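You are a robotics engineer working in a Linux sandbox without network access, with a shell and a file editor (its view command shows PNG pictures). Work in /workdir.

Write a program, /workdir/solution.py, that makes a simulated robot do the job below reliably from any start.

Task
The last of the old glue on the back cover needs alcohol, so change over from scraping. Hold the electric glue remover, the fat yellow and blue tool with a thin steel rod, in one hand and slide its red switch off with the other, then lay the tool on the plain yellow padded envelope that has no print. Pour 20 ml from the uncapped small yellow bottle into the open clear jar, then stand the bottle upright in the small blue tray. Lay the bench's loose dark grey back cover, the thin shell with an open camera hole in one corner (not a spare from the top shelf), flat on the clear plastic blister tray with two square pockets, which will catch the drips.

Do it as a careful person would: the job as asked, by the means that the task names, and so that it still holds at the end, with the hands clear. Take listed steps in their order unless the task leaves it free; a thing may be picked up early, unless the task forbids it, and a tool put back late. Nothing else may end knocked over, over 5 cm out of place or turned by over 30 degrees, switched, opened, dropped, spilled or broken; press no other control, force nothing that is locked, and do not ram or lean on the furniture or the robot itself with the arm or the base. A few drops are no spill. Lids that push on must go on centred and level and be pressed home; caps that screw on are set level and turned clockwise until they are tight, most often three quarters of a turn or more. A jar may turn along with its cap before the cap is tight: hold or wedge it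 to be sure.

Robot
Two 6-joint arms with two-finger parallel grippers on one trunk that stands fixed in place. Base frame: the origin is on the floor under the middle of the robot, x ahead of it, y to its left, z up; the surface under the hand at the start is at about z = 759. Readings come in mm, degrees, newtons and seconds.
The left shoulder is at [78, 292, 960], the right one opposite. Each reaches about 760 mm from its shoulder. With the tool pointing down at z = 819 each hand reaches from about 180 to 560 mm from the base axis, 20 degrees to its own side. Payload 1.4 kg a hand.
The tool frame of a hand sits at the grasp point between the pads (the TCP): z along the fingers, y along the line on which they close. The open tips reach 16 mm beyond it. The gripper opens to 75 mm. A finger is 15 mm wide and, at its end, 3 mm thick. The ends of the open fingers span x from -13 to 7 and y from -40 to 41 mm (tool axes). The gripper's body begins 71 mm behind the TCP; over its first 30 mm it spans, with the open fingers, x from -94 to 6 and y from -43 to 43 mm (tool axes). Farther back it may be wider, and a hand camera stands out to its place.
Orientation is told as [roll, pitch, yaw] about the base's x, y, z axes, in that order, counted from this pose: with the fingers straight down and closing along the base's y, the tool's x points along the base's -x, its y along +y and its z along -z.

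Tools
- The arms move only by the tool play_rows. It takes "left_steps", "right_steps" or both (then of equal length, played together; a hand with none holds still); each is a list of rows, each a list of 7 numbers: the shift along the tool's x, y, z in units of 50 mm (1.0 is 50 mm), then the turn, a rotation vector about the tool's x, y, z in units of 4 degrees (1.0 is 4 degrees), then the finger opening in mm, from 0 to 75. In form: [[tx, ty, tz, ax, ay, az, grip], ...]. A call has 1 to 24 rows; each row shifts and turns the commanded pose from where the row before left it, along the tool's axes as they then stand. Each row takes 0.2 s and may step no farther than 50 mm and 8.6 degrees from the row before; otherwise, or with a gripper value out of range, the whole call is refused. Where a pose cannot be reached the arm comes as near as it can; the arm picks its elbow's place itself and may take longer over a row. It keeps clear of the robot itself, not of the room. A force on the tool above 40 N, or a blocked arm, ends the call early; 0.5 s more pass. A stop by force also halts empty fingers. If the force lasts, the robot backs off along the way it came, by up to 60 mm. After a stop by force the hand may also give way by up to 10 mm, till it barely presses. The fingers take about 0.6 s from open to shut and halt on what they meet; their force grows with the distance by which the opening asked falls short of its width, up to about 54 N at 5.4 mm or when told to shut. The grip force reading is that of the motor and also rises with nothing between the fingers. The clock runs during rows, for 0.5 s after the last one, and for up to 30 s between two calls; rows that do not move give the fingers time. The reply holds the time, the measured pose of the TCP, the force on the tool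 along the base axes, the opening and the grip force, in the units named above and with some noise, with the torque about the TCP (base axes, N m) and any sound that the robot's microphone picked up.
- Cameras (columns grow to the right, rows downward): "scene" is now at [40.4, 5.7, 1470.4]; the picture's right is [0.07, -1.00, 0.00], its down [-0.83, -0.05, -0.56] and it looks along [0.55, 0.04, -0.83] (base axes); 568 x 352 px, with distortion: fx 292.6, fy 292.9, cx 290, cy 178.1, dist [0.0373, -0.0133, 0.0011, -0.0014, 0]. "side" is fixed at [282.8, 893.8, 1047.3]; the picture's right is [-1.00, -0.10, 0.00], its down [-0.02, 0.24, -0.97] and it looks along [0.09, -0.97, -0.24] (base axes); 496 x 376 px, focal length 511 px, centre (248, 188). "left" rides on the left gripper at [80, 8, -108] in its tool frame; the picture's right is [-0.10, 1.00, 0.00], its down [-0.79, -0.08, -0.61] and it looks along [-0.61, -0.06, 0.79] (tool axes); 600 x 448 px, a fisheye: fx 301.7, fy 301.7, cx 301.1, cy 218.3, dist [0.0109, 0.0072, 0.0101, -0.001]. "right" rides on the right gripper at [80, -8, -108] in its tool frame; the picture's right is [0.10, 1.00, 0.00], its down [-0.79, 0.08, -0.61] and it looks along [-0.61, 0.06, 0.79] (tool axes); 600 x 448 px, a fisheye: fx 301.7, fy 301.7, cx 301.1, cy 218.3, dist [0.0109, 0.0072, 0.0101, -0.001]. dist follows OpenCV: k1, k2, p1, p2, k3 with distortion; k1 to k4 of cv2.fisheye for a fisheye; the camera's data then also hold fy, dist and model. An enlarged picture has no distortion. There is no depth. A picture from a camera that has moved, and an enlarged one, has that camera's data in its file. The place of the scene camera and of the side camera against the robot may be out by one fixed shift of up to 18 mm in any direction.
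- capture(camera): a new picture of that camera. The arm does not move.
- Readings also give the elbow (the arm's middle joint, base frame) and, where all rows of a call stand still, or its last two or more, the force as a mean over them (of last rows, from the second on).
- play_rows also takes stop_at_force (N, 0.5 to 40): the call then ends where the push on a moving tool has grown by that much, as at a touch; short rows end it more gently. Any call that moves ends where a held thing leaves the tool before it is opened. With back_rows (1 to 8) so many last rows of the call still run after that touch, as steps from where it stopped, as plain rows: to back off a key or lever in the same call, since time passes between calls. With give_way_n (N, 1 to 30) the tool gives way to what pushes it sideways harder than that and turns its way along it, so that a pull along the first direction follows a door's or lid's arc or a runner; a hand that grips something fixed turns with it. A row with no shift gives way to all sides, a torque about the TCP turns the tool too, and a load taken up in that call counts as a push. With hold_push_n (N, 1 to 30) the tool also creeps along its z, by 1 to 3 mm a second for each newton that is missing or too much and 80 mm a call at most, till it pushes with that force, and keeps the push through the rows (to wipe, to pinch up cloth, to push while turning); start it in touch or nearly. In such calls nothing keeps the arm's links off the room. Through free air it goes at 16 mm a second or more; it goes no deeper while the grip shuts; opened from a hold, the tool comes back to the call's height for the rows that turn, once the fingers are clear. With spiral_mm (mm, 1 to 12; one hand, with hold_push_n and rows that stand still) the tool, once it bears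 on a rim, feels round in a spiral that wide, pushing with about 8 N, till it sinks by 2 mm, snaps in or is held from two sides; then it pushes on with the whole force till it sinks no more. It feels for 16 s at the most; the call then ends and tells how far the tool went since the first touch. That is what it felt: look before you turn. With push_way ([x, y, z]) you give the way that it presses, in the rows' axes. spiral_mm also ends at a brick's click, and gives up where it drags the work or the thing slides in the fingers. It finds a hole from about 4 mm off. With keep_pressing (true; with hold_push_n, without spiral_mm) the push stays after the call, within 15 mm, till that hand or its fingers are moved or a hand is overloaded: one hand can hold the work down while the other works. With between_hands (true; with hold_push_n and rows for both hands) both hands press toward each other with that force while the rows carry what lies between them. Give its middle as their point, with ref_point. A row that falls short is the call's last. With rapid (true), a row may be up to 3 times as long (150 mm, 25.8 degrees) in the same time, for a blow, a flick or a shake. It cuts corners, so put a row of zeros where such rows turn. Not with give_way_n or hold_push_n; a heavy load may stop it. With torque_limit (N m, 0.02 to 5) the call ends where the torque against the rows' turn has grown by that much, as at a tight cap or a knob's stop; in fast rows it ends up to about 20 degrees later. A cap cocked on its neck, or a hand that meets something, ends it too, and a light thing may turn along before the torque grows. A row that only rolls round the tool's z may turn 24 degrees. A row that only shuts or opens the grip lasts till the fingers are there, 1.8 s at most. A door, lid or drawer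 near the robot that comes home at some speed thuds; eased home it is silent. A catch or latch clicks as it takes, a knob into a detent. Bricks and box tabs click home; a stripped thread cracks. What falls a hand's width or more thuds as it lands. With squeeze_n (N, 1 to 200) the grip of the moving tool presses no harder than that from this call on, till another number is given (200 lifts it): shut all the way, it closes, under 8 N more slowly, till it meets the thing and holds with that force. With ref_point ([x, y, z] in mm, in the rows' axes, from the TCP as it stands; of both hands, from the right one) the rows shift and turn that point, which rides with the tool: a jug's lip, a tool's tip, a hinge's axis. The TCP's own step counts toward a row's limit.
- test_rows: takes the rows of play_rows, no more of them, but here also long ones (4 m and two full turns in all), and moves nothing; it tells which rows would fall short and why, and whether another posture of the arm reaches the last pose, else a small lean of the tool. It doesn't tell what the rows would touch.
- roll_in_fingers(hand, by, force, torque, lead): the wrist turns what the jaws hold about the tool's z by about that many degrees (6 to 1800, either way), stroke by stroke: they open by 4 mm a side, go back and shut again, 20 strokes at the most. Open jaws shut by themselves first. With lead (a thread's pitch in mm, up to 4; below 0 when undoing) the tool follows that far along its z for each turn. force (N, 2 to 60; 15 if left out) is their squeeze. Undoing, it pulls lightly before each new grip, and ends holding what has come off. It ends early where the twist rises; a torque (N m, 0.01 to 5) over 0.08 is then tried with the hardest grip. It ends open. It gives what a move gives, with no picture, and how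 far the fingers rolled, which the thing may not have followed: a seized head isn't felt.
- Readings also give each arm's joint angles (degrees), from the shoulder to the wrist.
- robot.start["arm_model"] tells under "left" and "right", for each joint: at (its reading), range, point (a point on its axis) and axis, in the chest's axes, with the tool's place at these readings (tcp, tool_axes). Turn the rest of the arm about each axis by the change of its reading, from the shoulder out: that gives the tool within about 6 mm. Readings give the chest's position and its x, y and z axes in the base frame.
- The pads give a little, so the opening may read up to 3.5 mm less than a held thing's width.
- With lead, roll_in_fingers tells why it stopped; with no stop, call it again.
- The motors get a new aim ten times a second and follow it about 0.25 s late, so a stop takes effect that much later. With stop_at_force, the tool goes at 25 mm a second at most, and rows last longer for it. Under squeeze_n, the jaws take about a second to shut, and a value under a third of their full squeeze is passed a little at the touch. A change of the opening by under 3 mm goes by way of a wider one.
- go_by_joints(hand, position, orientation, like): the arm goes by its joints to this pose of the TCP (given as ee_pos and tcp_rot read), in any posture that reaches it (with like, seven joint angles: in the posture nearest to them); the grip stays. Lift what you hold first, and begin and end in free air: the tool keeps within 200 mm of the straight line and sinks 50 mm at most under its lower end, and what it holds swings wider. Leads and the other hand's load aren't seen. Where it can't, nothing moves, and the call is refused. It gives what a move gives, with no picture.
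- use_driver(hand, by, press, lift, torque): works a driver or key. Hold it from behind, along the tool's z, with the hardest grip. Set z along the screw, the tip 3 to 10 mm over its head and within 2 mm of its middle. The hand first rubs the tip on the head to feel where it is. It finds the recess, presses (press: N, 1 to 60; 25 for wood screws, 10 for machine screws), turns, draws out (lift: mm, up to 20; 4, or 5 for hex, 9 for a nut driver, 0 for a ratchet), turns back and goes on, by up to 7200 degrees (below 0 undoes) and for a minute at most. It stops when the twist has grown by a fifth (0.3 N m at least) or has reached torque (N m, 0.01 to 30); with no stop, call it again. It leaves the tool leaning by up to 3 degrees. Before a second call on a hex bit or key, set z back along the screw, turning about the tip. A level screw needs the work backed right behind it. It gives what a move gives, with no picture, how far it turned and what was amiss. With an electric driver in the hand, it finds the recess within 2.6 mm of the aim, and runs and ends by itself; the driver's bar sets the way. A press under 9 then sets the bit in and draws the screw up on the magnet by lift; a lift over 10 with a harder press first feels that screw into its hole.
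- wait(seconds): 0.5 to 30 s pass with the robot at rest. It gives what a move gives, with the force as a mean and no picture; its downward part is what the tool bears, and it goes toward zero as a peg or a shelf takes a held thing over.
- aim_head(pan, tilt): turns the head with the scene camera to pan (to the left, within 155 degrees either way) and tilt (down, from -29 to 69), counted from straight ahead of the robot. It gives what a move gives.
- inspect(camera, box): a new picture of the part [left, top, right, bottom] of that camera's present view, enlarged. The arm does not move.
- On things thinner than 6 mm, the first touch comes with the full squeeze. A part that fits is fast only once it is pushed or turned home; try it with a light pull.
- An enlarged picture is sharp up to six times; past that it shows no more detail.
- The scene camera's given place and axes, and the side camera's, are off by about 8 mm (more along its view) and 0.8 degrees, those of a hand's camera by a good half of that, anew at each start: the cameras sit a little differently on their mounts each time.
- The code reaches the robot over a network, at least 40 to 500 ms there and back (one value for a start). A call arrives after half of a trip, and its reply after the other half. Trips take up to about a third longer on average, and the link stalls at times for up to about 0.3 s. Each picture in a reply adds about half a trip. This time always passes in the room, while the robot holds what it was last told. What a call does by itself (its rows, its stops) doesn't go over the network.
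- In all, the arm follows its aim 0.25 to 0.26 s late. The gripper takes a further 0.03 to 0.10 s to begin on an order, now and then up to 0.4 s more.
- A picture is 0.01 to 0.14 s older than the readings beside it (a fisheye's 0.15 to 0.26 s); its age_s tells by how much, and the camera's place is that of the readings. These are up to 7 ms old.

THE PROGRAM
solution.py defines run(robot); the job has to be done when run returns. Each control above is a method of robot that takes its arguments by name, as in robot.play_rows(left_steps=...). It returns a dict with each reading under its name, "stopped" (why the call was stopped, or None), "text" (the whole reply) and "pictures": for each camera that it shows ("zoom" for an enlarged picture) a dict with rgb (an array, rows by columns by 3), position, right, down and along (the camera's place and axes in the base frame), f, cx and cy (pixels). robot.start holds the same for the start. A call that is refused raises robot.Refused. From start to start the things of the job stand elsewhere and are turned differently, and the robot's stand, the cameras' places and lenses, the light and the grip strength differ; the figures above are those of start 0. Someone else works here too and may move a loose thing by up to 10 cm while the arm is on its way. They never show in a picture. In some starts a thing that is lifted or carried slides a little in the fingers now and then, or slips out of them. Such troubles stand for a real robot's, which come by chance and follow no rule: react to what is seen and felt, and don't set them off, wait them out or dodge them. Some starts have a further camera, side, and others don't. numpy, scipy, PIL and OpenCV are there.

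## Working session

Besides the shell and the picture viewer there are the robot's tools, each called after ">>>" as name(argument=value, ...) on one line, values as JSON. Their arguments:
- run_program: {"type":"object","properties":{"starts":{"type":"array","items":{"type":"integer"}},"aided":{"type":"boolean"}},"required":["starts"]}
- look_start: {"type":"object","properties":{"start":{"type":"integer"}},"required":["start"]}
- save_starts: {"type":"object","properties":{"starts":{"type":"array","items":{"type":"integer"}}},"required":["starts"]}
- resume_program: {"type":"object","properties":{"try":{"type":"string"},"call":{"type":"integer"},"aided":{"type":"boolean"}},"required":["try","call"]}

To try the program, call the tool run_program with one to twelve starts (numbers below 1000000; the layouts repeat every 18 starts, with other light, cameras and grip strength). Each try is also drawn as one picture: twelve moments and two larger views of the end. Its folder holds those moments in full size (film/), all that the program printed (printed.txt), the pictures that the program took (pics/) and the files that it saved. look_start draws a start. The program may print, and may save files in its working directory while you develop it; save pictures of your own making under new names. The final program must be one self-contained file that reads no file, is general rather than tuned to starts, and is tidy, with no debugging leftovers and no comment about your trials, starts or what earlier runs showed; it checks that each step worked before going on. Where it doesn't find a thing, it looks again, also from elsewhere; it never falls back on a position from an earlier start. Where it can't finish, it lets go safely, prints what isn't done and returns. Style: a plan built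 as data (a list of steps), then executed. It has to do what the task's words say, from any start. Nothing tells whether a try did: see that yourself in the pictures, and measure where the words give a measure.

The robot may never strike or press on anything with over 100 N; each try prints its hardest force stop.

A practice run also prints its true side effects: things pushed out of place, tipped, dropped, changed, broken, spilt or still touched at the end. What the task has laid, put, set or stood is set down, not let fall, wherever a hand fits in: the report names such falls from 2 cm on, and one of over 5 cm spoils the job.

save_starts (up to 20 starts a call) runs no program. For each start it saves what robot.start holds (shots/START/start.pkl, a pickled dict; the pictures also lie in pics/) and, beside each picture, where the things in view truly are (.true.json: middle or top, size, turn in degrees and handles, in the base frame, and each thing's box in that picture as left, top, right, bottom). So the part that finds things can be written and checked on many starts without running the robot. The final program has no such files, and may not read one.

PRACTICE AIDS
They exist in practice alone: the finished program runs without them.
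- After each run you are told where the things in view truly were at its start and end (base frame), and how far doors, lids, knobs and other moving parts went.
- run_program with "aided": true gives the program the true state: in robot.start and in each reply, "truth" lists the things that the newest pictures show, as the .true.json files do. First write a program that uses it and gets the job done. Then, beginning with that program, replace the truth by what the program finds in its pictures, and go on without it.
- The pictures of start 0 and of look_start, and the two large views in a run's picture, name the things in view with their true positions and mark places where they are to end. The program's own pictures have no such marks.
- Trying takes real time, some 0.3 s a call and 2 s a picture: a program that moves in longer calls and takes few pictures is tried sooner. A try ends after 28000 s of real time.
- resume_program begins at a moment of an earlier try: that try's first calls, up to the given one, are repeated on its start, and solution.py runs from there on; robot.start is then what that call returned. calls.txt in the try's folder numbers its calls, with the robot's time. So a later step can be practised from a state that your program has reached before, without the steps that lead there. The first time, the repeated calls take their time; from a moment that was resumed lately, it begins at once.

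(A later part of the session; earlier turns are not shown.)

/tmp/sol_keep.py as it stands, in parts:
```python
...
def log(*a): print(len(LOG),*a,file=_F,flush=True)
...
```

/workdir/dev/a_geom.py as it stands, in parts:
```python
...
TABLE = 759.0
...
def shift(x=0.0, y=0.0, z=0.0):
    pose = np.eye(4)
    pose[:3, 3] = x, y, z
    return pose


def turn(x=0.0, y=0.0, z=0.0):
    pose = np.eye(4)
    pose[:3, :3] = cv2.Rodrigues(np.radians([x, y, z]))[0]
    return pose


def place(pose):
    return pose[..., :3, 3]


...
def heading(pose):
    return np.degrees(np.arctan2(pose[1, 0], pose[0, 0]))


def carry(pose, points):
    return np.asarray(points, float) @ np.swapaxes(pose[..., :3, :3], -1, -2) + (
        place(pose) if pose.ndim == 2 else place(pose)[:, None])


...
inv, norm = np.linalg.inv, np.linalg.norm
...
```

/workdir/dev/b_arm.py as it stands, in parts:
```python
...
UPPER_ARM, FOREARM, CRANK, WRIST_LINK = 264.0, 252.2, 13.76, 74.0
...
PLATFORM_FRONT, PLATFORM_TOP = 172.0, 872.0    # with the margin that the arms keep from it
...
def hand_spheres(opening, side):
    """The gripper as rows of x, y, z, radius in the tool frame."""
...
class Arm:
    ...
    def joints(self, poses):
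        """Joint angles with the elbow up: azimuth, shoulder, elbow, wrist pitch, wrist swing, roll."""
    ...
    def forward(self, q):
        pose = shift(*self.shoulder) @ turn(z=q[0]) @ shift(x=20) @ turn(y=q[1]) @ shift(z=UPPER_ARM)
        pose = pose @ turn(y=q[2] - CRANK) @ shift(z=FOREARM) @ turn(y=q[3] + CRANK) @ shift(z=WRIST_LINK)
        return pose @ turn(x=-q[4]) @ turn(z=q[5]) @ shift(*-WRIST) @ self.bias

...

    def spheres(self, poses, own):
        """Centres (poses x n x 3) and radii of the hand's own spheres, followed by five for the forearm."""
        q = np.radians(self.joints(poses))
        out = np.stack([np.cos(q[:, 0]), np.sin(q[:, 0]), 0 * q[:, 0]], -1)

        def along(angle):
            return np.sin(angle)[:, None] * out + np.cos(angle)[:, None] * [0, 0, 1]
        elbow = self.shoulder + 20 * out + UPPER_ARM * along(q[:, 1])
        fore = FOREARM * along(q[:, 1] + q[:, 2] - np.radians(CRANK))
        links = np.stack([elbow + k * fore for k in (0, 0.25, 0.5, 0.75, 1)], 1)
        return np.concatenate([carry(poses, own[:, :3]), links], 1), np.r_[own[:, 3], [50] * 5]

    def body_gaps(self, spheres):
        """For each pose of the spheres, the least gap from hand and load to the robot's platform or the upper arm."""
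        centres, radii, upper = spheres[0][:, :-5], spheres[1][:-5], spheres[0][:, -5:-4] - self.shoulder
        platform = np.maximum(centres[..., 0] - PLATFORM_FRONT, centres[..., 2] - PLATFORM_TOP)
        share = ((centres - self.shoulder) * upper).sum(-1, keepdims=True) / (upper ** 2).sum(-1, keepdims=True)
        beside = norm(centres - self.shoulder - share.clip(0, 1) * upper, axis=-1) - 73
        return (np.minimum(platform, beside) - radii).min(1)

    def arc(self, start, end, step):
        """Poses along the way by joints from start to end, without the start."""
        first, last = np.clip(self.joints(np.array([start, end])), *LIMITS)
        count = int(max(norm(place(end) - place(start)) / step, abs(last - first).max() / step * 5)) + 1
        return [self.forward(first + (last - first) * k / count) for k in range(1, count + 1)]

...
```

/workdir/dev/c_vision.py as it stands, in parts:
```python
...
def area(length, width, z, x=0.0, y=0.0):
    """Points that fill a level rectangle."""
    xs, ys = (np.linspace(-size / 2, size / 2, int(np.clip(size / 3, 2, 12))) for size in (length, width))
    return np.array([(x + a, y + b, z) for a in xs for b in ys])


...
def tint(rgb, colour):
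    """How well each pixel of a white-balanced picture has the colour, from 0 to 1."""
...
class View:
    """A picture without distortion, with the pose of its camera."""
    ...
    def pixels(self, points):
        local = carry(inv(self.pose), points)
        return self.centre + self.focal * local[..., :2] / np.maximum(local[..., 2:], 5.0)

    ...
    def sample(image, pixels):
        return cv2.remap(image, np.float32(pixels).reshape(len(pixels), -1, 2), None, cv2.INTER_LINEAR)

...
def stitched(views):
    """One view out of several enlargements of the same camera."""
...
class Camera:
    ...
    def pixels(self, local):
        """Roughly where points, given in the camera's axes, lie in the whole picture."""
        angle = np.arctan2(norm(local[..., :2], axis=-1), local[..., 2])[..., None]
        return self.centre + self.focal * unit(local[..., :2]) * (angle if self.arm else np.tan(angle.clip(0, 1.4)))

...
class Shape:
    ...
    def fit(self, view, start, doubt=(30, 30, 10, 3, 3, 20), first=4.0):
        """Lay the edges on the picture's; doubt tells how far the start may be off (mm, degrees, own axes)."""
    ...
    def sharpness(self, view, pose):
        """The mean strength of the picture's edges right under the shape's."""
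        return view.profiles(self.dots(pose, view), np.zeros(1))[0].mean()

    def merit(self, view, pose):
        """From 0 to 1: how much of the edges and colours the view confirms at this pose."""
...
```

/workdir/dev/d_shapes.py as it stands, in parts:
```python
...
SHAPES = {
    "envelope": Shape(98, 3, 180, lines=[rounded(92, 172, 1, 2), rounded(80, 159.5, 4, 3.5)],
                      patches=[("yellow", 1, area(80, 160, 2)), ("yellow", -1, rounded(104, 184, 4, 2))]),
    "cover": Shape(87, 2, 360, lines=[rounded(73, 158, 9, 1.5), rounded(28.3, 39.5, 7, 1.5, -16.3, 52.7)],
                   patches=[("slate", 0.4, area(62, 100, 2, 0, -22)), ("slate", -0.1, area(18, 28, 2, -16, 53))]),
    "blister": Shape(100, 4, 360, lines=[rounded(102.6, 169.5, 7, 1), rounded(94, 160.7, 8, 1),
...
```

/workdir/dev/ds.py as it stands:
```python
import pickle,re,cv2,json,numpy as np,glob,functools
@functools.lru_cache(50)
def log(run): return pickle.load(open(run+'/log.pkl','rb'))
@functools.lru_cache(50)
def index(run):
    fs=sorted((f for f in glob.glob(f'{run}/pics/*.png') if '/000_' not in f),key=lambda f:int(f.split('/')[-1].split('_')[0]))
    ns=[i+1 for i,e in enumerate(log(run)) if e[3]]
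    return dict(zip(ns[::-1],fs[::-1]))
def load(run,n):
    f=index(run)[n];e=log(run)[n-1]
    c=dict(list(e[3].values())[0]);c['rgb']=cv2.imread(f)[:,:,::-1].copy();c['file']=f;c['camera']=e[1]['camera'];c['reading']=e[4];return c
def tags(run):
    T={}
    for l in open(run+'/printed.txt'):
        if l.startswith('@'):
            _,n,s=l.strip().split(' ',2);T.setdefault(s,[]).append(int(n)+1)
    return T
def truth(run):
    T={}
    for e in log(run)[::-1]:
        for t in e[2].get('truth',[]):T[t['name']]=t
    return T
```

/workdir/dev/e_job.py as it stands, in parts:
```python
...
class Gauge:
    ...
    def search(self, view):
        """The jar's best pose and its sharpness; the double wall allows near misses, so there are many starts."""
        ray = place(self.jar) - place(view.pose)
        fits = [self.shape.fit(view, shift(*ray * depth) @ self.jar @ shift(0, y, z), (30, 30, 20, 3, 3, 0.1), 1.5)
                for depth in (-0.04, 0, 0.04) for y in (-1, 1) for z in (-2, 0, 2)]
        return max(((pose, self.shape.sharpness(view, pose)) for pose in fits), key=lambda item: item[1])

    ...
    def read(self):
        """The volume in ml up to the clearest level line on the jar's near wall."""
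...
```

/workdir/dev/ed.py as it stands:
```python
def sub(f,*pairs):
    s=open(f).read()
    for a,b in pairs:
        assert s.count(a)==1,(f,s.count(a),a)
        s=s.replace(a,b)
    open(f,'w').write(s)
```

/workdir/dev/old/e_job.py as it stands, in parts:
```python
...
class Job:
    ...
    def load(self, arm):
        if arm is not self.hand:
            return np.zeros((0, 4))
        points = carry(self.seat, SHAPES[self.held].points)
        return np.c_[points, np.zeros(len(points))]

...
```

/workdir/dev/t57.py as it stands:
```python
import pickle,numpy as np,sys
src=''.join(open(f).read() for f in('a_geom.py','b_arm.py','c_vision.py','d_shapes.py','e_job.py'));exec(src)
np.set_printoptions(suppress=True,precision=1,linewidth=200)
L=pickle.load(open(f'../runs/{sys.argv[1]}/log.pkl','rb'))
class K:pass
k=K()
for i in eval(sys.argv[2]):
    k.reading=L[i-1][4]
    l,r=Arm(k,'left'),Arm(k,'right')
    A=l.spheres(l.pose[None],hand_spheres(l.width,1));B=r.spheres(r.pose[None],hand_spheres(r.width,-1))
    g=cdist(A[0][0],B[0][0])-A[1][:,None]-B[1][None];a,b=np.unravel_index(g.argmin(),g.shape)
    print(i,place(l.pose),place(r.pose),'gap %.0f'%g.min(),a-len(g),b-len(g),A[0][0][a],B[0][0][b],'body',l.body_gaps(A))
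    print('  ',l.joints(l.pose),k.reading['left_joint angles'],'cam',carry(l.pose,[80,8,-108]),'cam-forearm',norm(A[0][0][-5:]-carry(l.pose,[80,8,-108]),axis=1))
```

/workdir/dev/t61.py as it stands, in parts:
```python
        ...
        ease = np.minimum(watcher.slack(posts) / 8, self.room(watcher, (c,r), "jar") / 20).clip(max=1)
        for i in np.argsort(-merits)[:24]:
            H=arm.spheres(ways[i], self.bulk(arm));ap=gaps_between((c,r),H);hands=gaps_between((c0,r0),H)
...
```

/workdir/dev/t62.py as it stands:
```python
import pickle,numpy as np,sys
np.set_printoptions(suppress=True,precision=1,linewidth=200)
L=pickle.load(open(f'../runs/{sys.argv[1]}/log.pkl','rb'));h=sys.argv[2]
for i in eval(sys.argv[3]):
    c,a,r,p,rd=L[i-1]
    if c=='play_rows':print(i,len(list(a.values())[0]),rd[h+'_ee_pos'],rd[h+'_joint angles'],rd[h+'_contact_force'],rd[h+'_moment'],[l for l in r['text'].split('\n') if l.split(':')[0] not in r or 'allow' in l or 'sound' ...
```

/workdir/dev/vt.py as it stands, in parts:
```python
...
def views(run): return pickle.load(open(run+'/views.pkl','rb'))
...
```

>>> resume_program(try="023_start68", call=2)

```text
start 68: the program ran to its end; ended at 387 s after 700 calls; force stops 0; side effects: none; picture: runs/026_start68/film.png
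truly, at the start (base frame, mm): electric glue remover middle [633.0, 229.0, 772.0], turned -38.0 degrees; glue remover switch middle [632.0, 229.0, 787.0], slid to 6.0 (shut 0.0, open 6.0); wide padded envelope middle [364.0, 382.0, 761.0], turned -28.0 degrees; yellow needle bottle middle [455.0, 105.0, 806.0], turned -163.0 degrees; alcohol jar middle [517.0, 227.0, 791.0], turned 53.0 degrees; screw tray middle [398.0, 26.0, 765.0], turned -15.0 degrees; phone back cover middle [350.0, -196.0, 760.0], turned -17.0 degrees; two-pocket blister tray middle [531.0, -205.0, 762.0], turned 65.0 degrees; charging cable middle [636.0, -300.0, 763.0]; replacement screen middle [708.0, -157.0, 761.0], turned -29.0 degrees; clamping rubber band middle [745.0, -245.0, 766.0]; rubber-banded phone middle [745.0, -245.0, 766.0], turned -24.0 degrees; glue tube cap middle [780.0, -380.0, 773.0], turned -90.0 degrees; charging plug middle [646.0, 1.0, 767.0], turned -9.0 degrees; charging board middle [702.0, -45.0, 761.0], turned -94.0 degrees; needle cap middle [550.0, 500.0, 783.0], turned -90.0 degrees
truly, at the end (base frame, mm): electric glue remover middle [633.0, 229.0, 772.0], turned -38.0 degrees; wide padded envelope middle [364.0, 382.0, 761.0], turned -28.0 degrees; yellow needle bottle middle [455.0, 105.0, 806.0], turned -163.0 degrees; alcohol jar middle [517.0, 227.0, 791.0], turned 53.0 degrees; screw tray middle [398.0, 26.0, 765.0], turned -15.0 degrees; phone back cover middle [350.0, -196.0, 760.0], turned -17.0 degrees; two-pocket blister tray middle [531.0, -205.0, 762.0], turned 65.0 degrees; needle cap middle [550.0, 500.0, 783.0], turned -90.0 degrees; jar lid middle [550.0, 600.0, 765.0], turned -90.0 degrees
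truly, parts that move: glue remover switch slides from 0 (shut) to 6 (open) mm: 6 at the start, 6 to 6 on the way, 6 at the end
right every row is in reach
right right hand would fall short: row 20, 21, 22, 23, 24 (row 20: the arm would meet the other arm; short by 10.0 mm and 1.0 degrees; another posture of the arm reaches the last pose)
left left hand would fall short: row 17, 18, 19, 20, 21, 22, 23, 24 (row 17: the arm would meet the other arm; short by 16.0 mm and 1.0 degrees; another posture of the arm reaches the last pose)
left left hand would fall short: row 17, 18, 19, 20, 21, 22, 23, 24 (row 17: the arm would meet the other arm; short by 8.0 mm and 1.0 degrees; another posture of the arm reaches the last pose)
left left hand would fall short: row 13, 14, 15, 16, 17, 18, 19, 20, 21, 22, 23, 24 (row 13: the arm would meet the other arm; short by 12.0 mm and 1.0 degrees; another posture of the arm reaches the last pose)
```

```bash
cd /workdir/dev; cat > t63.py <<'E'
import pickle,numpy as np,sys,re,collections
src=''.join(open(f).read() for f in('a_geom.py','b_arm.py','c_vision.py','d_shapes.py','e_job.py'));exec(src)
np.set_printoptions(suppress=True,precision=1,linewidth=200)
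class K:pass
k=K();k.reading=pickle.load(open('../shots/0/start.pkl','rb'));A=dict(left=Arm(k,'left'),right=Arm(k,'right'))
D=[];free=[]
for n,pa,wa,pb,wb,t in pickle.load(open('../runs/026_start68/probe.pkl','rb')):
    a,b=A[n],A['left' if n=='right' else 'right']
    m=re.search(n+r' hand would fall short.*?\(row (\d+): the arm would meet the other arm; short by ([\d.]+) mm',t)
    if 'every row' in t:free.append((a,pa[-1],wa,b,pb,wb));continue
    if not m or int(m[1])<8:continue
    i=int(m[1])-1;step=norm(place(pa[i])-place(pa[i-1]));f=np.clip(1-float(m[2])/step,-1,1)
    qa=a.joints(pa[i-1])*(1-f)+a.joints(pa[i])*f;D.append((a,a.forward(qa),wa,b,pb,wb))
def label(i,n):return ['elbow','f25','f50','f75','fore_end'][i-n+5] if i>=n-5 else ['h105','h135','wrist','motor','cam','boom1','boom2'][i-n+12] if i>=n-12 else 'body' if i>=60 else 'finger'
def gap(a,pa,wa,b,pb,wb):
    X=a.spheres(pa[None],hand_spheres(wa,a.side));Y=b.spheres(pb[None],hand_spheres(wb,b.side))
    g=cdist(X[0][0],Y[0][0])-X[1][:,None]-Y[1][None];i,j=np.unravel_index(g.argmin(),g.shape);return g.min(),tuple(sorted((label(i,len(g)),label(j,len(g)))))
if __name__=='__main__':
    print(len(D),len(free));G=collections.defaultdict(list)
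    for d in D:g,l=gap(*d);G[l].append(g)
    print(np.percentile(sum(G.values(),[]),[0,10,50,90,99,100]))
    for l,g in sorted(G.items(),key=lambda x:-len(x[1])):
        if len(g)>3 or max(g)>35:print(l,len(g),np.percentile(g,[0,50,100]))
    print(collections.Counter(gap(*d)[1] for d in free))
E
python3 t63.py
```

```text
401 299
[-6.7 -1.  11.9 46.1 62.1 68.5]
('finger', 'wrist') 67 [-4.2 11.4 63.1]
('body', 'finger') 52 [ 2.2 14.5 48.7]
('finger', 'fore_end') 36 [-1.1  9.8 35.1]
('finger', 'finger') 33 [ 2.7 14.6 56.7]
('finger', 'motor') 33 [-4.6  5.2 47.5]
('cam', 'wrist') 20 [-2.6 19.7 62.1]
('body', 'wrist') 15 [-0.9 15.5 49.8]
('fore_end', 'fore_end') 15 [ 2.2 43.8 59.7]
('finger', 'h105') 13 [-3.7  1.2 10.2]
('f75', 'fore_end') 11 [ 0.  12.5 48.3]
('fore_end', 'wrist') 11 [ 1.1 35.5 56.3]
('body', 'fore_end') 10 [-2.8 20.6 41.1]
('body', 'cam') 8 [-6.7  8.7 62.1]
('body', 'motor') 8 [-4.2  0.4  5.8]
('f75', 'finger') 8 [-3.9  7.4 20.4]
('body', 'body') 7 [ 2.8 11.1 55.8]
('cam', 'finger') 6 [-3.  20.3 50.8]
('wrist', 'wrist') 6 [34.5 53.2 60.6]
('body', 'f75') 3 [ 1.2 17.2 37. ]
('body', 'f50') 2 [22.7 33.8 45. ]
('f25', 'fore_end') 2 [ 7.5 35.4 63.3]
('body', 'f25') 2 [17.3 30.8 44.4]
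('f25', 'wrist') 2 [47.9 55.  62.1]
('elbow', 'fore_end') 1 [53.7 53.7 53.7]
('body', 'elbow') 1 [68.5 68.5 68.5]
Counter({('cam', 'finger'): 99, ('finger', 'h105'): 56, ('finger', 'motor'): 35, ('body', 'cam'): 30, ('finger', 'wrist'): 9, ('f50', 'finger'): 8, ('boom1', 'finger'): 6, ('f75', 'finger'): 6, ('cam', 'motor'): 5, ('body', 'motor'): 5, ('cam', 'cam'): 4, ('f50', 'fore_end'): 4, ('f75', 'fore_end'): 4, ('cam', 'wrist'): 4, ('f25', 'f75'): 3, ('cam', 'fore_end'): 3, ('boom2', 'finger'): 2, ('cam', 'h105'): 2, ('cam', 'h135'): 2, ('body', 'f50'): 2, ('finger', 'h135'): 2, ('f25', 'fore_end'): 1, ('body', 'boom1'): 1, ('body', 'wrist'): 1, ('body', 'h105'): 1, ('f75', 'motor'): 1, ('body', 'fore_end'): 1, ('finger', 'fore_end'): 1, ('f25', 'finger'): 1})
```

```bash
cd /workdir/dev; cat > t64.py <<'E'
from t63 import *
from scipy.optimize import least_squares
def frames(a,p):
    q=a.joints(p);F0=shift(*a.shoulder)@turn(z=q[0])@shift(x=20)@turn(y=q[1]);F1=F0@shift(z=UPPER_ARM)@turn(y=q[2]-CRANK)
    F2=F1@shift(z=FOREARM)@turn(y=q[3]+CRANK);F3=F2@shift(z=WRIST_LINK)@turn(x=-q[4]);return [F0,F1,F2,F3,p]
FA=np.array([frames(d[0],d[1]) for d in D+free]);FB=np.array([frames(d[3],d[4]) for d in D+free]);n=len(D)
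SA=np.array([d[0].side for d in D+free])
init=[(0,0,0,130,50),(0,0,0,264,55),(1,0,0,63,50),(1,0,0,126,50),(1,0,0,189,50),(1,0,0,252,60),(2,0,0,37,50),(2,0,0,74,50),(3,0,0,0,50),(4,-44,0,-120,40),(4,-44,0,-70,50),(4,-20,0,-30,35),(4,0,0,0,25),(4,80,0,-108,15)]
fr=[s[0] for s in init];x0=np.array([s[1:] for s in init],float)
def model(x):
    x=x.reshape(-1,4)
    def C(F):return np.einsum('nkij,kj->nki',F[:,fr,:3,:3],x[:,:3])+F[:,fr,:3,3]
    g=norm(C(FA)[:,:,None]-C(FB)[:,None],axis=-1)-x[:,3,None]-x[:,3];return g.reshape(len(g),-1)
def res(x):
    g=model(x).min(1);return np.r_[g[:n],g[n:].clip(max=0),0.1*(x-x0.ravel())]
best=None;rng=np.random.default_rng(0)
for t in range(8):
    r=least_squares(res,x0.ravel()+(t>0)*rng.normal(size=x0.size)*12,loss='soft_l1',f_scale=3,max_nfev=60)
    if best is None or r.cost<best.cost:best=r
x=best.x.reshape(-1,4);g=model(x);use=collections.Counter(np.r_[np.divmod(g[:n].argmin(1),len(x))])
for i,(f,s) in enumerate(zip(fr,x)):print(f,s,use[i])
print(np.percentile(g.min(1)[:n],[0,1,10,50,90,99,100]),np.percentile(g.min(1)[n:],[0,1,10]))
E
python3 t64.py
```

```text
Traceback (most recent call last):
  File "/workdir/dev/t64.py", line 18, in <module>
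    r=least_squares(res,x0.ravel()+(t>0)*rng.normal(size=x0.size)*12,loss='soft_l1',f_scale=3,max_nfev=60)
  File "/workdir/dev/t64.py", line 15, in res
    g=model(x).min(1);return np.r_[g[:n],g[n:].clip(max=0),0.1*(x-x0.ravel())]
      ~~~~~^^^
  File "/workdir/dev/t64.py", line 13, in model
    g=norm(C(FA)[:,:,None]-C(FB)[:,None],axis=-1)-x[:,3,None]-x[:,3];return g.reshape(len(g),-1)
           ~^^^^
  File "/workdir/dev/t64.py", line 12, in C
    def C(F):return np.einsum('nkij,kj->nki',F[:,fr,:3,:3],x[:,:3])+F[:,fr,:3,3]
                    ~~~~~~~~~~~~~~~~~~~~~~~~~~~~~~~~~~~~~~~~~~~~~~~^~~~~~~~~~~~~
ValueError: operands could not be broadcast together with shapes (700,14,3) (14,700,3) 
```

```bash
cd /workdir/dev; sed -i "s/F\[:,fr,:3,:3\],x\[:,:3\])+F\[:,fr,:3,3\]/F[:,fr][...,:3,:3],x[:,:3])+F[:,fr][...,:3,3]/" t64.py; python3 t64.py
```

```text
0 [ -0.4   0.5 131.1  48.2] 1
0 [-28.3   3.3 298.7  91.6] 6
1 [-23.9 -32.1  46.5  47.2] 8
1 [-22.3  -3.8 134.9  39.2] 9
1 [-12.   -0.1 196.7  37.9] 10
1 [ -1.1   0.7 250.7  51.8] 86
2 [-0.6 -5.  30.4 42.6] 22
2 [-63.6  -0.   71.   39.9] 345
3 [-0.2 -0.5  4.9 37.4] 54
4 [-78.5  58.7 -55.9  13.8] 92
4 [-81.8 -50.  -55.6  16.8] 99
4 [-19.5 -17.1 -19.1  -0.5] 4
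4 [ 12.8 -12.6  52.2  14.4] 31
4 [  92.3    3.5 -117.     7.2] 35
[-26.  -11.9  -5.5   0.1   9.8  32.9  52.8] [-19.4 -10.7  -0.9]
```

```bash
cd /workdir/dev; cat > t65.py <<'E'
from t63 import *
from scipy.optimize import least_squares
def frames(a,p):
    q=a.joints(p);F0=shift(*a.shoulder)@turn(z=q[0])@shift(x=20)@turn(y=q[1]);F1=F0@shift(z=UPPER_ARM)@turn(y=q[2]-CRANK)
    F2=F1@shift(z=FOREARM)@turn(y=q[3]+CRANK);F3=F2@shift(z=WRIST_LINK)@turn(x=-q[4]);return [F0,F1,F2,F3,p]
ALL=D+free;FA=np.array([frames(d[0],d[1]) for d in ALL]);FB=np.array([frames(d[3],d[4]) for d in ALL]);n=len(D)
HA=np.array([carry(d[1],hand_spheres(75,d[0].side)[:,:3]) for d in ALL]);HB=np.array([carry(d[4],hand_spheres(75,d[3].side)[:,:3]) for d in ALL]);HR=hand_spheres(75,1)[:,3]
HH=(norm(HA[:,:,None]-HB[:,None],axis=-1)-HR[:,None]-HR).min((1,2))
init=[(0,-20,0,280,60),(1,-20,0,50,50),(1,-15,0,126,45),(1,-10,0,189,45),(1,0,0,252,50),(2,-64,0,71,40),(2,-60,0,30,30),(2,0,0,37,40),(0,0,0,150,50),(0,0,0,210,50)]
fr=[s[0] for s in init];x0=np.array([s[1:] for s in init],float)
def model(x):
    x=x.reshape(-1,4)
    def C(F):return np.einsum('nkij,kj->nki',F[:,fr][...,:3,:3],x[:,:3])+F[:,fr][...,:3,3]
    a,b=C(FA),C(FB)
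    return np.c_[HH,(norm(a[:,:,None]-b[:,None],axis=-1)-x[:,3,None]-x[:,3]).min(2),(norm(a[:,:,None]-HB[:,None],axis=-1)-x[:,3,None]-HR).min(2),(norm(b[:,:,None]-HA[:,None],axis=-1)-x[:,3,None]-HR).min(2)]
def res(x):
    g=model(x).min(1)-6;return np.r_[g[:n],0.3*g[n:].clip(max=0),0.15*(x-x0.ravel())]
r=least_squares(res,x0.ravel(),max_nfev=40)
x=r.x.reshape(-1,4);g=model(x);use=collections.Counter((k-1)%len(x) if k else -1 for k in g[:n].argmin(1))
for i,(f,s) in enumerate(zip(fr,x)):print(f,s,use[i])
print(use[-1],np.percentile(g.min(1)[:n],[0,1,10,50,90,99,100]))
for i in np.argsort(-g.min(1)[:n])[:14]:
    d=D[i];print('%.0f'%g[i].min(),g[i].argmin(),gap(*d)[1],d[2],d[5],d[0].joints(d[1]).round(),d[3].joints(d[4]).round(),'other tcp in own',place(inv(d[1])@d[4]).round())
E
python3 t65.py
```

```text
0 [-13.9  -3.6 278.4  67.3] 1
1 [-50.7  -7.5  32.1  78.5] 14
1 [-26.2  -3.7 143.5  35.4] 6
1 [ -8.9   0.3 207.1  37.2] 14
1 [ -3.7  -0.3 249.8  47. ] 35
2 [-69.2  -1.6  76.3  30.6] 147
2 [-67.4   1.1  49.4  27.5] 35
2 [ -9.1 -18.9  24.7  29.1] 20
0 [ -4.5   0.7 150.2  45.4] 1
0 [  0.   0. 210.  50.] 0
128 [-19.3 -13.5  -3.4   4.6  10.7  15.3  17.2]
17 16 ('cam', 'motor') 75.0 33.0 [-32.  40.  71.  70.  35.  19.] [ 21.  59.  53.  65.  28. 105.] other tcp in own [-183.  -91.  -16.]
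17 16 ('finger', 'wrist') 75.0 33.0 [ 21.  28. 104.  50. -33. -63.] [-35.  53.  62.  39. -53.  31.] other tcp in own [-163.    5. -101.]
16 0 ('body', 'wrist') 33.0 75.0 [-19.   1. 110.  60.  25. -21.] [ 50.  59.  57.   3. -21. -27.] other tcp in own [-185. -141.   77.]
16 16 ('finger', 'motor') 33.0 75.0 [ 33.  15. 115.  62. -34. -39.] [-36.  21. 105.  24. -37. -65.] other tcp in own [-154.   28. -139.]
15 26 ('finger', 'wrist') 75.0 75.0 [-35.   9. 102.  35. -30.  87.] [ 34.  32. 116.   7. -55.   8.] other tcp in own [-24.  53. 259.]
15 2 ('body', 'f50') 33.0 33.0 [ 25.  44.  83.  13. -30.  82.] [-59.  19.  83.  64. -10. -36.] other tcp in own [  48. -182. -373.]
14 6 ('cam', 'finger') 33.0 75.0 [-48.  34.  93.  15.  41. -73.] [ 26.   9. 127.  30. -41.  39.] other tcp in own [ 184. -114.  -94.]
14 2 ('cam', 'finger') 75.0 75.0 [  1.  42.  71.  45.   3. -33.] [ 60.  49.  49.  42. -44.  88.] other tcp in own [ 114.  -36. -154.]
14 28 ('finger', 'fore_end') 33.0 75.0 [ 25.  16. 107.  22.  28.  70.] [-33.  58.  62.  23.  36.   1.] other tcp in own [-136.   62.  191.]
14 26 ('finger', 'wrist') 33.0 75.0 [-17.  13.  95.  50.  -1. -31.] [ 42.  58.  53.  45. -26. -54.] other tcp in own [ -40. -167.  151.]
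14 26 ('finger', 'fore_end') 75.0 33.0 [-48.   3. 110.  34.  21. -59.] [ 39.  24. 110.  69.  -8. -43.] other tcp in own [ 184. -162.   65.]
14 7 ('wrist', 'wrist') 75.0 75.0 [ 24.  26.  99.  59. -36.  62.] [-41.  41.  78.  34.  40.  58.] other tcp in own [  14.  275. -185.]
14 16 ('body', 'finger') 33.0 75.0 [14. 29. 91. 63.  3. 21.] [-41.  47.  46.  43. -34.  46.] other tcp in own [ -72.   71. -118.]
14 16 ('body', 'finger') 33.0 75.0 [ 22.  37.  78.  70. -41. -28.] [-30.  52.  60.  29. -40. -30.] other tcp in own [-157.   60.  -90.]
```

```bash
cd /workdir/dev; python3 - <<'E'
from ed import sub
sub('b_arm.py',('''        """Centres (poses x n x 3) and radii of the hand's own spheres, followed by five for the forearm."""''','''        """Centres (poses x n x 3) and radii of the hand's own spheres, of the wrist's motor and five of the forearm."""'''),
('''        links = np.stack([elbow + k * fore for k in (0, 0.25, 0.5, 0.75, 1)], 1)
        return np.concatenate([carry(poses, own[:, :3]), links], 1), np.r_[own[:, 3], [50] * 5]
''','''        pitch = q[:, 1:4].sum(1)
        motor = elbow + fore + WRIST_LINK * along(pitch) + 66 * along(pitch - np.pi / 2)
        links = np.stack([motor, *(elbow + k * fore for k in (0, 0.25, 0.5, 0.75, 1))], 1)
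        return np.concatenate([carry(poses, own[:, :3]), links], 1), np.r_[own[:, 3], 38, 100, 68, 48, 45, 50]
'''))
sub('t63.py',("['elbow','f25','f50','f75','fore_end'][i-n+5] if i>=n-5","['wm','elbow','f25','f50','f75','fore_end'][i-n+6] if i>=n-6"),("[i-n+12] if i>=n-12","[i-n+13] if i>=n-13"),("for d in D:g,l=gap(*d)","for d in D:g,l=gap(d[0],d[1],75,d[3],d[4],75)"))
E
python3 t63.py | head -24; python3 t57.py 023_start68 "(171,188,196,291)" | grep gap;  python3 t57.py 022_start22 "(239,240,241,263)" | grep gap
```

```text
401 299
[-43.2  -9.7  -0.1   6.9  16.5  18.8]
('finger', 'wm') 75 [-9.   2.1 18.8]
('wm', 'wm') 50 [-9.7 -0.1 16.5]
('fore_end', 'wm') 35 [-7.9  1.4 10.4]
('finger', 'wrist') 33 [-10.1  -1.7   8.7]
('finger', 'fore_end') 31 [-1.1  3.9 16.6]
('cam', 'wm') 24 [-13.   -4.1  13. ]
('wm', 'wrist') 24 [-16.6  -2.8   4.9]
('f75', 'wm') 18 [-14.8  -8.8   6.2]
('finger', 'motor') 16 [-9.6 -2.   4.7]
('finger', 'h105') 15 [-19.3 -11.8   1.2]
('body', 'wm') 10 [-7.8  1.5 12.3]
('f50', 'wm') 8 [-31.5 -16.2   1.9]
('finger', 'h135') 7 [-4.2 -1.6  4.3]
('f25', 'wm') 7 [-43.2 -13.1  -3.6]
('elbow', 'wm') 6 [-40.3 -12.6   8.6]
('body', 'finger') 6 [1.8 4.6 7.7]
('finger', 'finger') 6 [2.3 3.7 5.2]
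('f75', 'finger') 5 [-3.5  0.5  3.6]
Counter({('cam', 'finger'): 99, ('finger', 'h105'): 56, ('finger', 'motor'): 34, ('body', 'cam'): 29, ('finger', 'wrist'): 9, ('f50', 'finger'): 7, ('boom1', 'finger'): 6, ('cam', 'motor'): 5, ('body', 'motor'): 5, ('f75', 'finger'): 5, ('f75', 'fore_end'): 4, ('cam', 'wrist'): 4, ('cam', 'cam'): 3, ('f25', 'finger'): 3, ('cam', 'fore_end'): 3, ('body', 'f50'): 3, ('elbow', 'fore_end'): 2, ('f50', 'fore_end'): 2, ('boom2', 'finger'): 2, ('cam', 'h105'): 2, ('cam', 'h135'): 2, ('elbow', 'f75'): 2, ('f25', 'fore_end'): 2, ('f25', 'wm'): 1, ('body', 'boom1'): 1, ('body', 'wrist'): 1, ('body', 'h105'): 1, ('elbow', 'wm'): 1, ('finger', 'h135'): 1, ('body', 'wm'): 1, ('body', 'fore_end'): 1, ('finger', 'fore_end'): 1, ('wm', 'wm'): 1})
171 [528.5 284.6 850.2] [243.1 101.4 949.7] gap -12 -5 -6 [ 221.6  266.6 1180.7] [ 242.   149.4 1139.1] body [194.1]
188 [525.7 285.6 849.4] [242.9 101.5 949.5] gap -20 -5 -6 [ 225.5  259.9 1177.1] [ 241.6  149.8 1138.8] body [193.5]
196 [526.3 285.8 848.9] [242.9 101.6 949.4] gap -25 -5 -6 [ 228.7  256.8 1174.4] [ 241.6  149.9 1138.7] body [193.1]
291 [526.8 285.4 848.6] [243.2 101.6 948.7] gap -25 -5 -6 [ 229.3  256.5 1174. ] [ 241.8  150.3 1137.9] body [193.1]
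239 [461.  -39.1 912. ] [ 179.8 -108.5  941.6] gap 29 -3 -6 [ 260.7   26.3 1119.7] [ 182.1  -57.4 1129.4] body [129.]
240 [460.9 -39.3 912.2] [ 228.2 -149.1  984.7] gap 7 -1 -15 [ 334.5  -74.4 1101.1] [ 283.8  -90.  1081.1] body [128.9]
241 [401.6  29.5 932.3] [ 228.3 -148.9  984.9] gap 0 -6 -92 [ 325.1  -67.8 1064.1] [ 286.7  -69.8 1063.9] body [95.8]
263 [400.8  30.  932.3] [ 231.9 -152.8  985.4] gap -4 -6 -92 [ 324.4  -67.7 1063.9] [ 290.8  -73.2 1063.4] body [95.]
```

```bash
cd /workdir/dev; python3 - <<'E'
s=open('b_arm.py').read()
a=s.index('    def spheres(self');b=s.index('    def arc(self')
s=s[:a]+'''    def spheres(self, poses, own):
        """Centres (poses x n x 3) and radii: the hand's own, the wrist's motor, the elbow's bulge, the forearm (5)."""
        q = np.radians(self.joints(poses))
        out = np.stack([np.cos(q[:, 0]), np.sin(q[:, 0]), 0 * q[:, 0]], -1)

        def along(angle, length, above=0):
            sin, cos = np.sin(angle)[:, None], np.cos(angle)[:, None]
            return (length * sin - above * cos) * out + (length * cos + above * sin) * [0, 0, 1]
        elbow, fore = self.shoulder + 20 * out + along(q[:, 1], UPPER_ARM), q[:, 1] + q[:, 2] - np.radians(CRANK)
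        links = [along(fore, FOREARM) + along(q[:, 1:4].sum(1), WRIST_LINK, 66), along(fore, 32, 50)]
        links = elbow[:, None] + np.stack(links + [along(fore, k * FOREARM / 4) for k in range(5)], 1)
        return np.concatenate([carry(poses, own[:, :3]), links], 1), np.r_[own[:, 3], 38, 78, 55, 50, 47, 45, 50]

    def body_gaps(self, spheres):
        """For each pose of the spheres, the least gap from hand and load to the robot's platform or the upper arm."""
        centres, radii, upper = spheres[0][:, :-7], spheres[1][:-7], spheres[0][:, -5:-4] - self.shoulder
        platform = np.maximum(centres[..., 0] - PLATFORM_FRONT, centres[..., 2] - PLATFORM_TOP)
        share = ((centres - self.shoulder) * upper).sum(-1, keepdims=True) / (upper ** 2).sum(-1, keepdims=True)
        beside = norm(centres - self.shoulder - share.clip(0, 1) * upper, axis=-1) - 73
        return (np.minimum(platform, beside) - radii).min(1)

'''+s[b:]
open('b_arm.py','w').write(s)
from ed import sub
sub('t63.py',("['wm','elbow','f25','f50','f75','fore_end'][i-n+6] if i>=n-6","['wm','bulge','elbow','f25','f50','f75','fore_end'][i-n+7] if i>=n-7"),("[i-n+13] if i>=n-13","[i-n+14] if i>=n-14"))
E
python3 t63.py | head -19; python3 t57.py 023_start68 "(171,188,196,291)" | grep gap; sed -i 's/^        for i in np.argsort(-merits)\[:24\]/        for i in np.argsort(-merits)[:12]/' t61.py; (python3 t61.py 0 1 2 3 4 5 6 7 8 > /tmp/a.txt & python3 t61.py 9 10 11 12 13 14 15 16 17 > /tmp/b.txt; wait); cat /tmp/a.txt /tmp/b.txt
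```

```text
401 299
[-30.5  -8.8   0.2   7.1  16.6  18.9]
('finger', 'wm') 75 [-9.   2.1 18.8]
('wm', 'wm') 50 [-9.7 -0.1 16.5]
('fore_end', 'wm') 35 [-7.9  1.4 10.4]
('finger', 'wrist') 33 [-10.1  -1.7   8.7]
('finger', 'fore_end') 32 [-1.1  3.8 16.6]
('cam', 'wm') 24 [-13.   -4.1  13. ]
('wm', 'wrist') 24 [-16.6  -2.8   4.9]
('f75', 'wm') 18 [-14.8  -8.8   6.2]
('finger', 'motor') 16 [-9.6 -2.   4.7]
('finger', 'h105') 15 [-19.3 -11.8   1.2]
('f50', 'wm') 12 [-30.5 -15.2   2.9]
('body', 'wm') 10 [-7.8  1.5 12.3]
('finger', 'h135') 7 [-4.2 -1.6  4.3]
('body', 'finger') 6 [1.8 4.6 7.7]
('bulge', 'wm') 6 [-10.1   6.3  14.5]
('finger', 'finger') 6 [2.3 3.7 5.2]
('f25', 'wm') 5 [-8.1  3.1  7.5]
171 [528.5 284.6 850.2] [243.1 101.4 949.7] gap 16 -6 -7 [ 272.   256.2 1210.4] [ 242.   149.4 1139.1] body [194.1]
188 [525.7 285.6 849.4] [242.9 101.5 949.5] gap 8 -6 -7 [ 276.1  247.7 1205.9] [ 241.6  149.8 1138.8] body [193.5]
196 [526.3 285.8 848.9] [242.9 101.6 949.4] gap 4 -6 -7 [ 279.2  243.9 1202.9] [ 241.6  149.9 1138.7] body [193.1]
291 [526.8 285.4 848.6] [243.2 101.6 948.7] gap 4 -6 -7 [ 279.7  243.7 1202.5] [ 241.8  150.3 1137.9] body [193.1]
0 l [2.08, 1.51, 1.0, 55.18, 36.85, 330.0, 330.0, 40.0] [1.32, 0.48, 1.0, 65.63, 49.98, 330.0, 315.0, 40.0]
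1 l [2.35, 1.51, 1.0, 65.14, 50.11, 330.0, 90.0, 40.0] 
2 l [2.33, 1.5, 1.0, 65.61, 50.02, 330.0, 330.0, 40.0] 
3 r [2.08, 1.24, 1.0, 66.15, 49.96, 330.0, 75.0, -40.0] 
4 l [2.07, 1.5, 1.0, 55.57, 36.9, 330.0, 30.0, 40.0] [0.59, -0.25, 1.0, 65.87, 50.02, 330.0, 15.0, 40.0]
5 r [2.34, 1.5, 1.0, 66.02, 49.97, 330.0, 150.0, -40.0] 
6 l [2.31, 1.47, 1.0, 65.26, 50.0, 330.0, 30.0, 40.0] 
7 l [1.81, 1.57, 1.0, 27.45, 23.39, 470.0, 165.0, -40.0] [0.58, 1.51, -0.76, 65.13, 50.0, 330.0, 300.0, 40.0]
8 l [2.28, 1.45, 1.0, 49.77, 52.19, 330.0, 45.0, 25.0] 
9 l [2.34, 1.5, 1.0, 65.65, 50.05, 330.0, 210.0, 40.0] 
10 l [2.07, 1.5, 1.0, 55.74, 36.8, 330.0, 105.0, 40.0] [0.58, -0.26, 1.0, 66.1, 49.93, 330.0, 90.0, 40.0]
11 r [2.22, 1.38, 1.0, 65.67, 49.97, 330.0, 105.0, -40.0] 
12 l [2.34, 1.51, 1.0, 65.72, 50.09, 330.0, 90.0, 40.0] 
13 l [2.09, 1.51, 1.0, 55.09, 36.96, 330.0, 90.0, 40.0] [1.77, 0.93, 1.0, 65.37, 50.09, 330.0, 75.0, 40.0]
14 l [1.78, 1.57, 1.0, 41.63, 21.98, 470.0, 45.0, -40.0] [0.57, 1.5, -0.76, 65.9, 50.03, 330.0, 180.0, 40.0]
15 r [2.34, 1.51, 1.0, 66.56, 50.03, 330.0, 180.0, -40.0] 
16 l [2.33, 1.5, 1.0, 66.11, 49.99, 330.0, 30.0, 40.0] 
17 l [2.33, 1.5, 1.0, 65.8, 49.87, 330.0, 225.0, 40.0] 
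```

```bash
cd /workdir/dev; cat > t66.py <<'E'
from vt import *
import glob
from PIL import Image
def survey_view(run):
    V=[v for v in views(run) if v['name']=='blister' and v['who'][0]=='survey'][0];vs=[]
    for n in range(V['n']-5,V['n']+1):
        c=load(run,n);P=V['pose'];depth=(inv(P)@np.r_[(310,620)[(n-V['n']+5)//3],(-340,20,380)[(n-V['n']+5)%3],TABLE,1])[2]
        k=min(1,4*depth/c['f']);vs.append(View(cv2.resize(c['rgb']/255.*V['gain'],None,fx=k,fy=k,interpolation=cv2.INTER_AREA),P,k*c['f'],k*np.array([c['cx'],c['cy']])-.5))
    return stitched(vs),V
if __name__=='__main__':
  S=SHAPES['blister']
  for r in sys.argv[1:]:
    v,V=survey_view('/workdir/runs/'+r);print(r,'%.2f'%V['m'])
    for sc,P in S.search(v,shift(450,30,TABLE),(320,500),180,5):
        F=S.fit(v,P);G=S.fit(v,P@turn(z=180))
        print('  %.2f'%sc,place(P),heading(P).round(),'merit %.2f %.2f flipped %.2f'%(S.merit(v,F),S.sharpness(v,F),S.merit(v,G)),place(F),(F[:2,2]*57).round(),[(c,'%.2f'%v.sample(tint(v.rgb,c),v.pixels(carry(F,p))).mean()) for c,p in(('glint',S.patches[0][2]),('dark',area(80,140,2)))])
E
python3 t66.py 023_start68 016_start50; grep -h "see blister survey" ../runs/01[67]*/log.txt ../runs/02*/log.txt | awk '{printf "%s ",$5}'; echo; python3 - <<'E'
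import glob,re,numpy as np,collections
M=collections.defaultdict(list)
for f in glob.glob('/workdir/runs/01[67]*/log.txt')+glob.glob('/workdir/runs/02*/log.txt'):
    if 'start68' in f:continue
    for m in re.finditer(r'mv \w (\w+) \d+ at \[.*?\] lag \[(.*?)\] \[(.*?)\]',open(f).read()):
        M[m[1]].append([np.linalg.norm([float(x) for x in m[k].split()]) for k in(2,3)])
for k,v in M.items():print(k,len(v),np.max(v,0).round(1),np.percentile(v,99,axis=0).round(1))
E
```

```text
0.97 0.96 0.88 0.91 0.90 0.96 0.97 0.94 0.91 0.93 0.96 0.95 0.89 0.93 0.94 0.90 0.93 0.92 0.90 0.97 0.94 0.86 0.93 0.92 0.97 0.93 0.93 0.91 0.90 0.91 0.75 0.86 0.88 0.95 0.98 0.96 0.57 0.57 0.57 0.57 0.91 0.90 
travel 872 [13.3  2.1] [10.7  1.8]
settle 2091 [14.4  2.6] [11.7  2. ]
grip 360 [31.5  4.4] [24.3  2.6]
take 221 [26.7  3.2] [25.4  2.7]
lower 1784 [29.3  2.8] [17.9  2.2]
stroke 266 [12.2  3. ] [11.3  2.8]
switch_off 36 [13.8  1.6] [13.1  1.6]
let_go 210 [16.2  2.5] [14.1  1.6]
tilt_by 737 [14.  5.] [11.4  4.7]
advance 127 [11.1  2.3] [10.6  1.7]Traceback (most recent call last):
  File "/workdir/dev/t66.py", line 13, in <module>
    v,V=survey_view('/workdir/runs/'+r);print(r,'%.2f'%V['m'])
        ~~~~~~~~~~~^^^^^^^^^^^^^^^^^^^^
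  File "/workdir/dev/t66.py", line 8, in survey_view
    k=min(1,4*depth/c['f']);vs.append(View(cv2.resize(c['rgb']/255.*V['gain'],None,fx=k,fy=k,interpolation=cv2.INTER_AREA),P,k*c['f'],k*np.array([c['cx'],c['cy']])-.5))
                                                      ~~~~~~~~~~~~~^~~~~~~~~~
TypeError: unsupported operand type(s) for *: 'float' and 'NoneType'
```

```bash
cd /workdir/dev; python3 - <<'E'
from ed import sub
sub('t66.py',("vs=[]\n","vs=[]\n    rgb=load(run,7)['rgb']/255.;b=rgb.max(2);V['gain']=0.38/np.median(rgb[(rgb.min(2)>.7*b)&(b>np.percentile(b,35))],0)\n"))
E
python3 t66.py 023_start68 016_start50;  python3 - <<'E'
import glob,re,numpy as np,collections
for f in sorted(glob.glob('/workdir/runs/01[67]*/log.txt')+glob.glob('/workdir/runs/02*/log.txt')):
    L=[(m[1],m[2],round(np.linalg.norm([float(x) for x in m[4].split()]),1)) for m in re.finditer(r'(\d+) +mv \w (\w+) \d+ at \[.*?\] lag \[(.*?)\] \[(.*?)\]',open(f).read())]
    L=[l for l in L if l[2]>3]
    if L:print(f[14:25],len(L),L[0],L[-1],max(l[2] for l in L))
E
```

```text
023_start68 0.57
  1.69 [ 532. -212.  759.] -115.0 merit 0.82 0.57 flipped 0.74 [ 506.96 -201.99  797.12] [ 2. -2.] [('glint', '0.96'), ('dark', '0.00')]
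  1.30 [366. 402. 759.] -30.0 merit 0.00 0.68 flipped 0.00 [374.73 411.96 740.54] [-5. -4.] [('glint', '0.00'), ('dark', '0.00')]
  1.25 [674. 102. 759.] 170.0 merit 0.57 0.63 flipped 0.52 [675.3  103.99 758.3 ] [ 9. -2.] [('glint', '0.71'), ('dark', '0.35')]
  1.20 [ 520. -208.  759.] -120.0 merit 0.60 0.47 flipped 0.74 [ 499.31 -198.43  794.91] [ 4. -3.] [('glint', '0.82'), ('dark', '0.00')]
  1.13 [362. 390. 759.] -30.0 merit 0.00 0.61 flipped 0.00 [376.26 408.38 729.98] [ 1. -2.] [('glint', '0.00'), ('dark', '0.00')]
016_start50 0.91
  1.76 [ 530. -216.  759.] -115.0 merit 0.91 0.63 flipped 0.79 [ 514.03 -210.03  780.79] [ 1. -1.] [('glint', '1.00'), ('dark', '0.01')]
  1.32 [366. 380. 759.] -30.0 merit 0.00 0.65 flipped 0.00 [367.4  383.39 749.42] [-4. -2.] [('glint', '0.00'), ('dark', '0.00')]
  1.29 [ 518. -212.  759.] -115.0 merit 0.78 0.52 flipped 0.72 [ 508.79 -207.46  779.05] [ 4. -2.] [('glint', '1.00'), ('dark', '0.01')]
  1.24 [664.  90. 759.] 170.0 merit 0.58 0.65 flipped 0.56 [662.82  89.32 762.5 ] [10. -4.] [('glint', '0.71'), ('dark', '0.42')]
  1.16 [ 506. -206.  759.] -115.0 merit 0.31 0.37 flipped 0.54 [ 487.49 -197.31  780.75] [-1.  0.] [('glint', '0.56'), ('dark', '0.02')]
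016_start45 1 ('37', 'take', np.float64(3.2)) ('37', 'take', np.float64(3.2)) 3.2
022_start57 19 ('216', 'tilt_by', np.float64(3.8)) ('268', 'tilt_by', np.float64(4.0)) 5.0
023_start67 1 ('285', 'grip', np.float64(4.4)) ('285', 'grip', np.float64(4.4)) 4.4
023_start68 80 ('204', 'tilt_by', np.float64(4.4)) ('607', 'travel', np.float64(7.7)) 34.4
```

```bash
cd /workdir/dev; grep "mv r" ../runs/022_start57/log.txt | awk '$1>200 && $1<275' | cut -c1-140 | awk 'NR<9||NR%3==0'; python3 t62.py 022_start57 right "range(205,225)" | cut -c1-200;  python3 t57.py 022_start57 "(205,216,230,262)" | grep gap
```

```text
273    mv r travel 14 at [ 263.3 -471.3  984.4] lag [ 3.3 -1.3 -0.6] [0.4 0.2 0.6] F [4.4, -3.1, 1.8] w 75.1 0.0 t 353.1
208 1 [447.9, -9.9, 875.7] [33.7, 50.3, 0.0, 55.6, 70.5, 66.7, -81.0] [0.3, -0.5, 0.7] [-0.07, 0.02, 0.03] ["left joints allow a turn about the tool's z of: [80.0, 0.0]"]
212 1 [447.9, -9.9, 875.6] [33.7, 50.3, 0.0, 55.6, 70.5, 66.7, -81.0] [0.7, 0.0, 1.1] [-0.05, 0.02, -0.04] ["left joints allow a turn about the tool's z of: [70.0, 0.0]"]
216 1 [447.8, -9.9, 875.5] [33.7, 50.3, 0.0, 55.6, 70.5, 66.7, -81.0] [0.2, 0.1, 0.0] [-0.06, -0.01, -0.02] ["left joints allow a turn about the tool's z of: [70.0, 0.0]"]
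218 1 [447.8, -9.9, 875.5] [33.7, 50.3, 0.0, 55.6, 70.5, 66.7, -81.0] [0.7, 0.4, 0.9] [-0.05, 0.01, 0.02] ["left joints allow a turn about the tool's z of: [70.0, 0.0]"]
220 1 [447.8, -9.9, 875.5] [33.7, 50.3, 0.0, 55.6, 70.5, 66.7, -81.0] [0.2, -0.2, 1.3] [-0.06, 0.0, -0.03] ["left joints allow a turn about the tool's z of: [60.0, 0.0]"]
222 1 [447.8, -9.9, 875.4] [33.7, 50.3, 0.0, 55.6, 70.5, 66.7, -81.0] [-0.4, -0.2, 0.2] [-0.04, 0.01, 0.0] ["left joints allow a turn about the tool's z of: [60.0, 0.0]"]
205 [379.1 212.1 843.3] [447.8 -10.  875.8] gap 62 -7 -94 [332.9 114.2 983.7] [386.3  31.7 963.8] body [65.8]
216 [380.  213.2 842.7] [447.8  -9.9 875.5] gap 56 -7 -93 [333.  108.5 977.9] [362.8  20.6 963.5] body [66.2]
230 [381.9 216.  847.2] [447.7  -9.9 875.3] gap 47 -7 -93 [333.2  99.7 972.1] [362.7  20.6 963.3] body [66.8]
262 [383.1 215.2 848.9] [447.5 -10.  875. ] gap 42 -7 -93 [333.3  95.1 969.6] [362.6  20.5 963.1] body [67.1]
```

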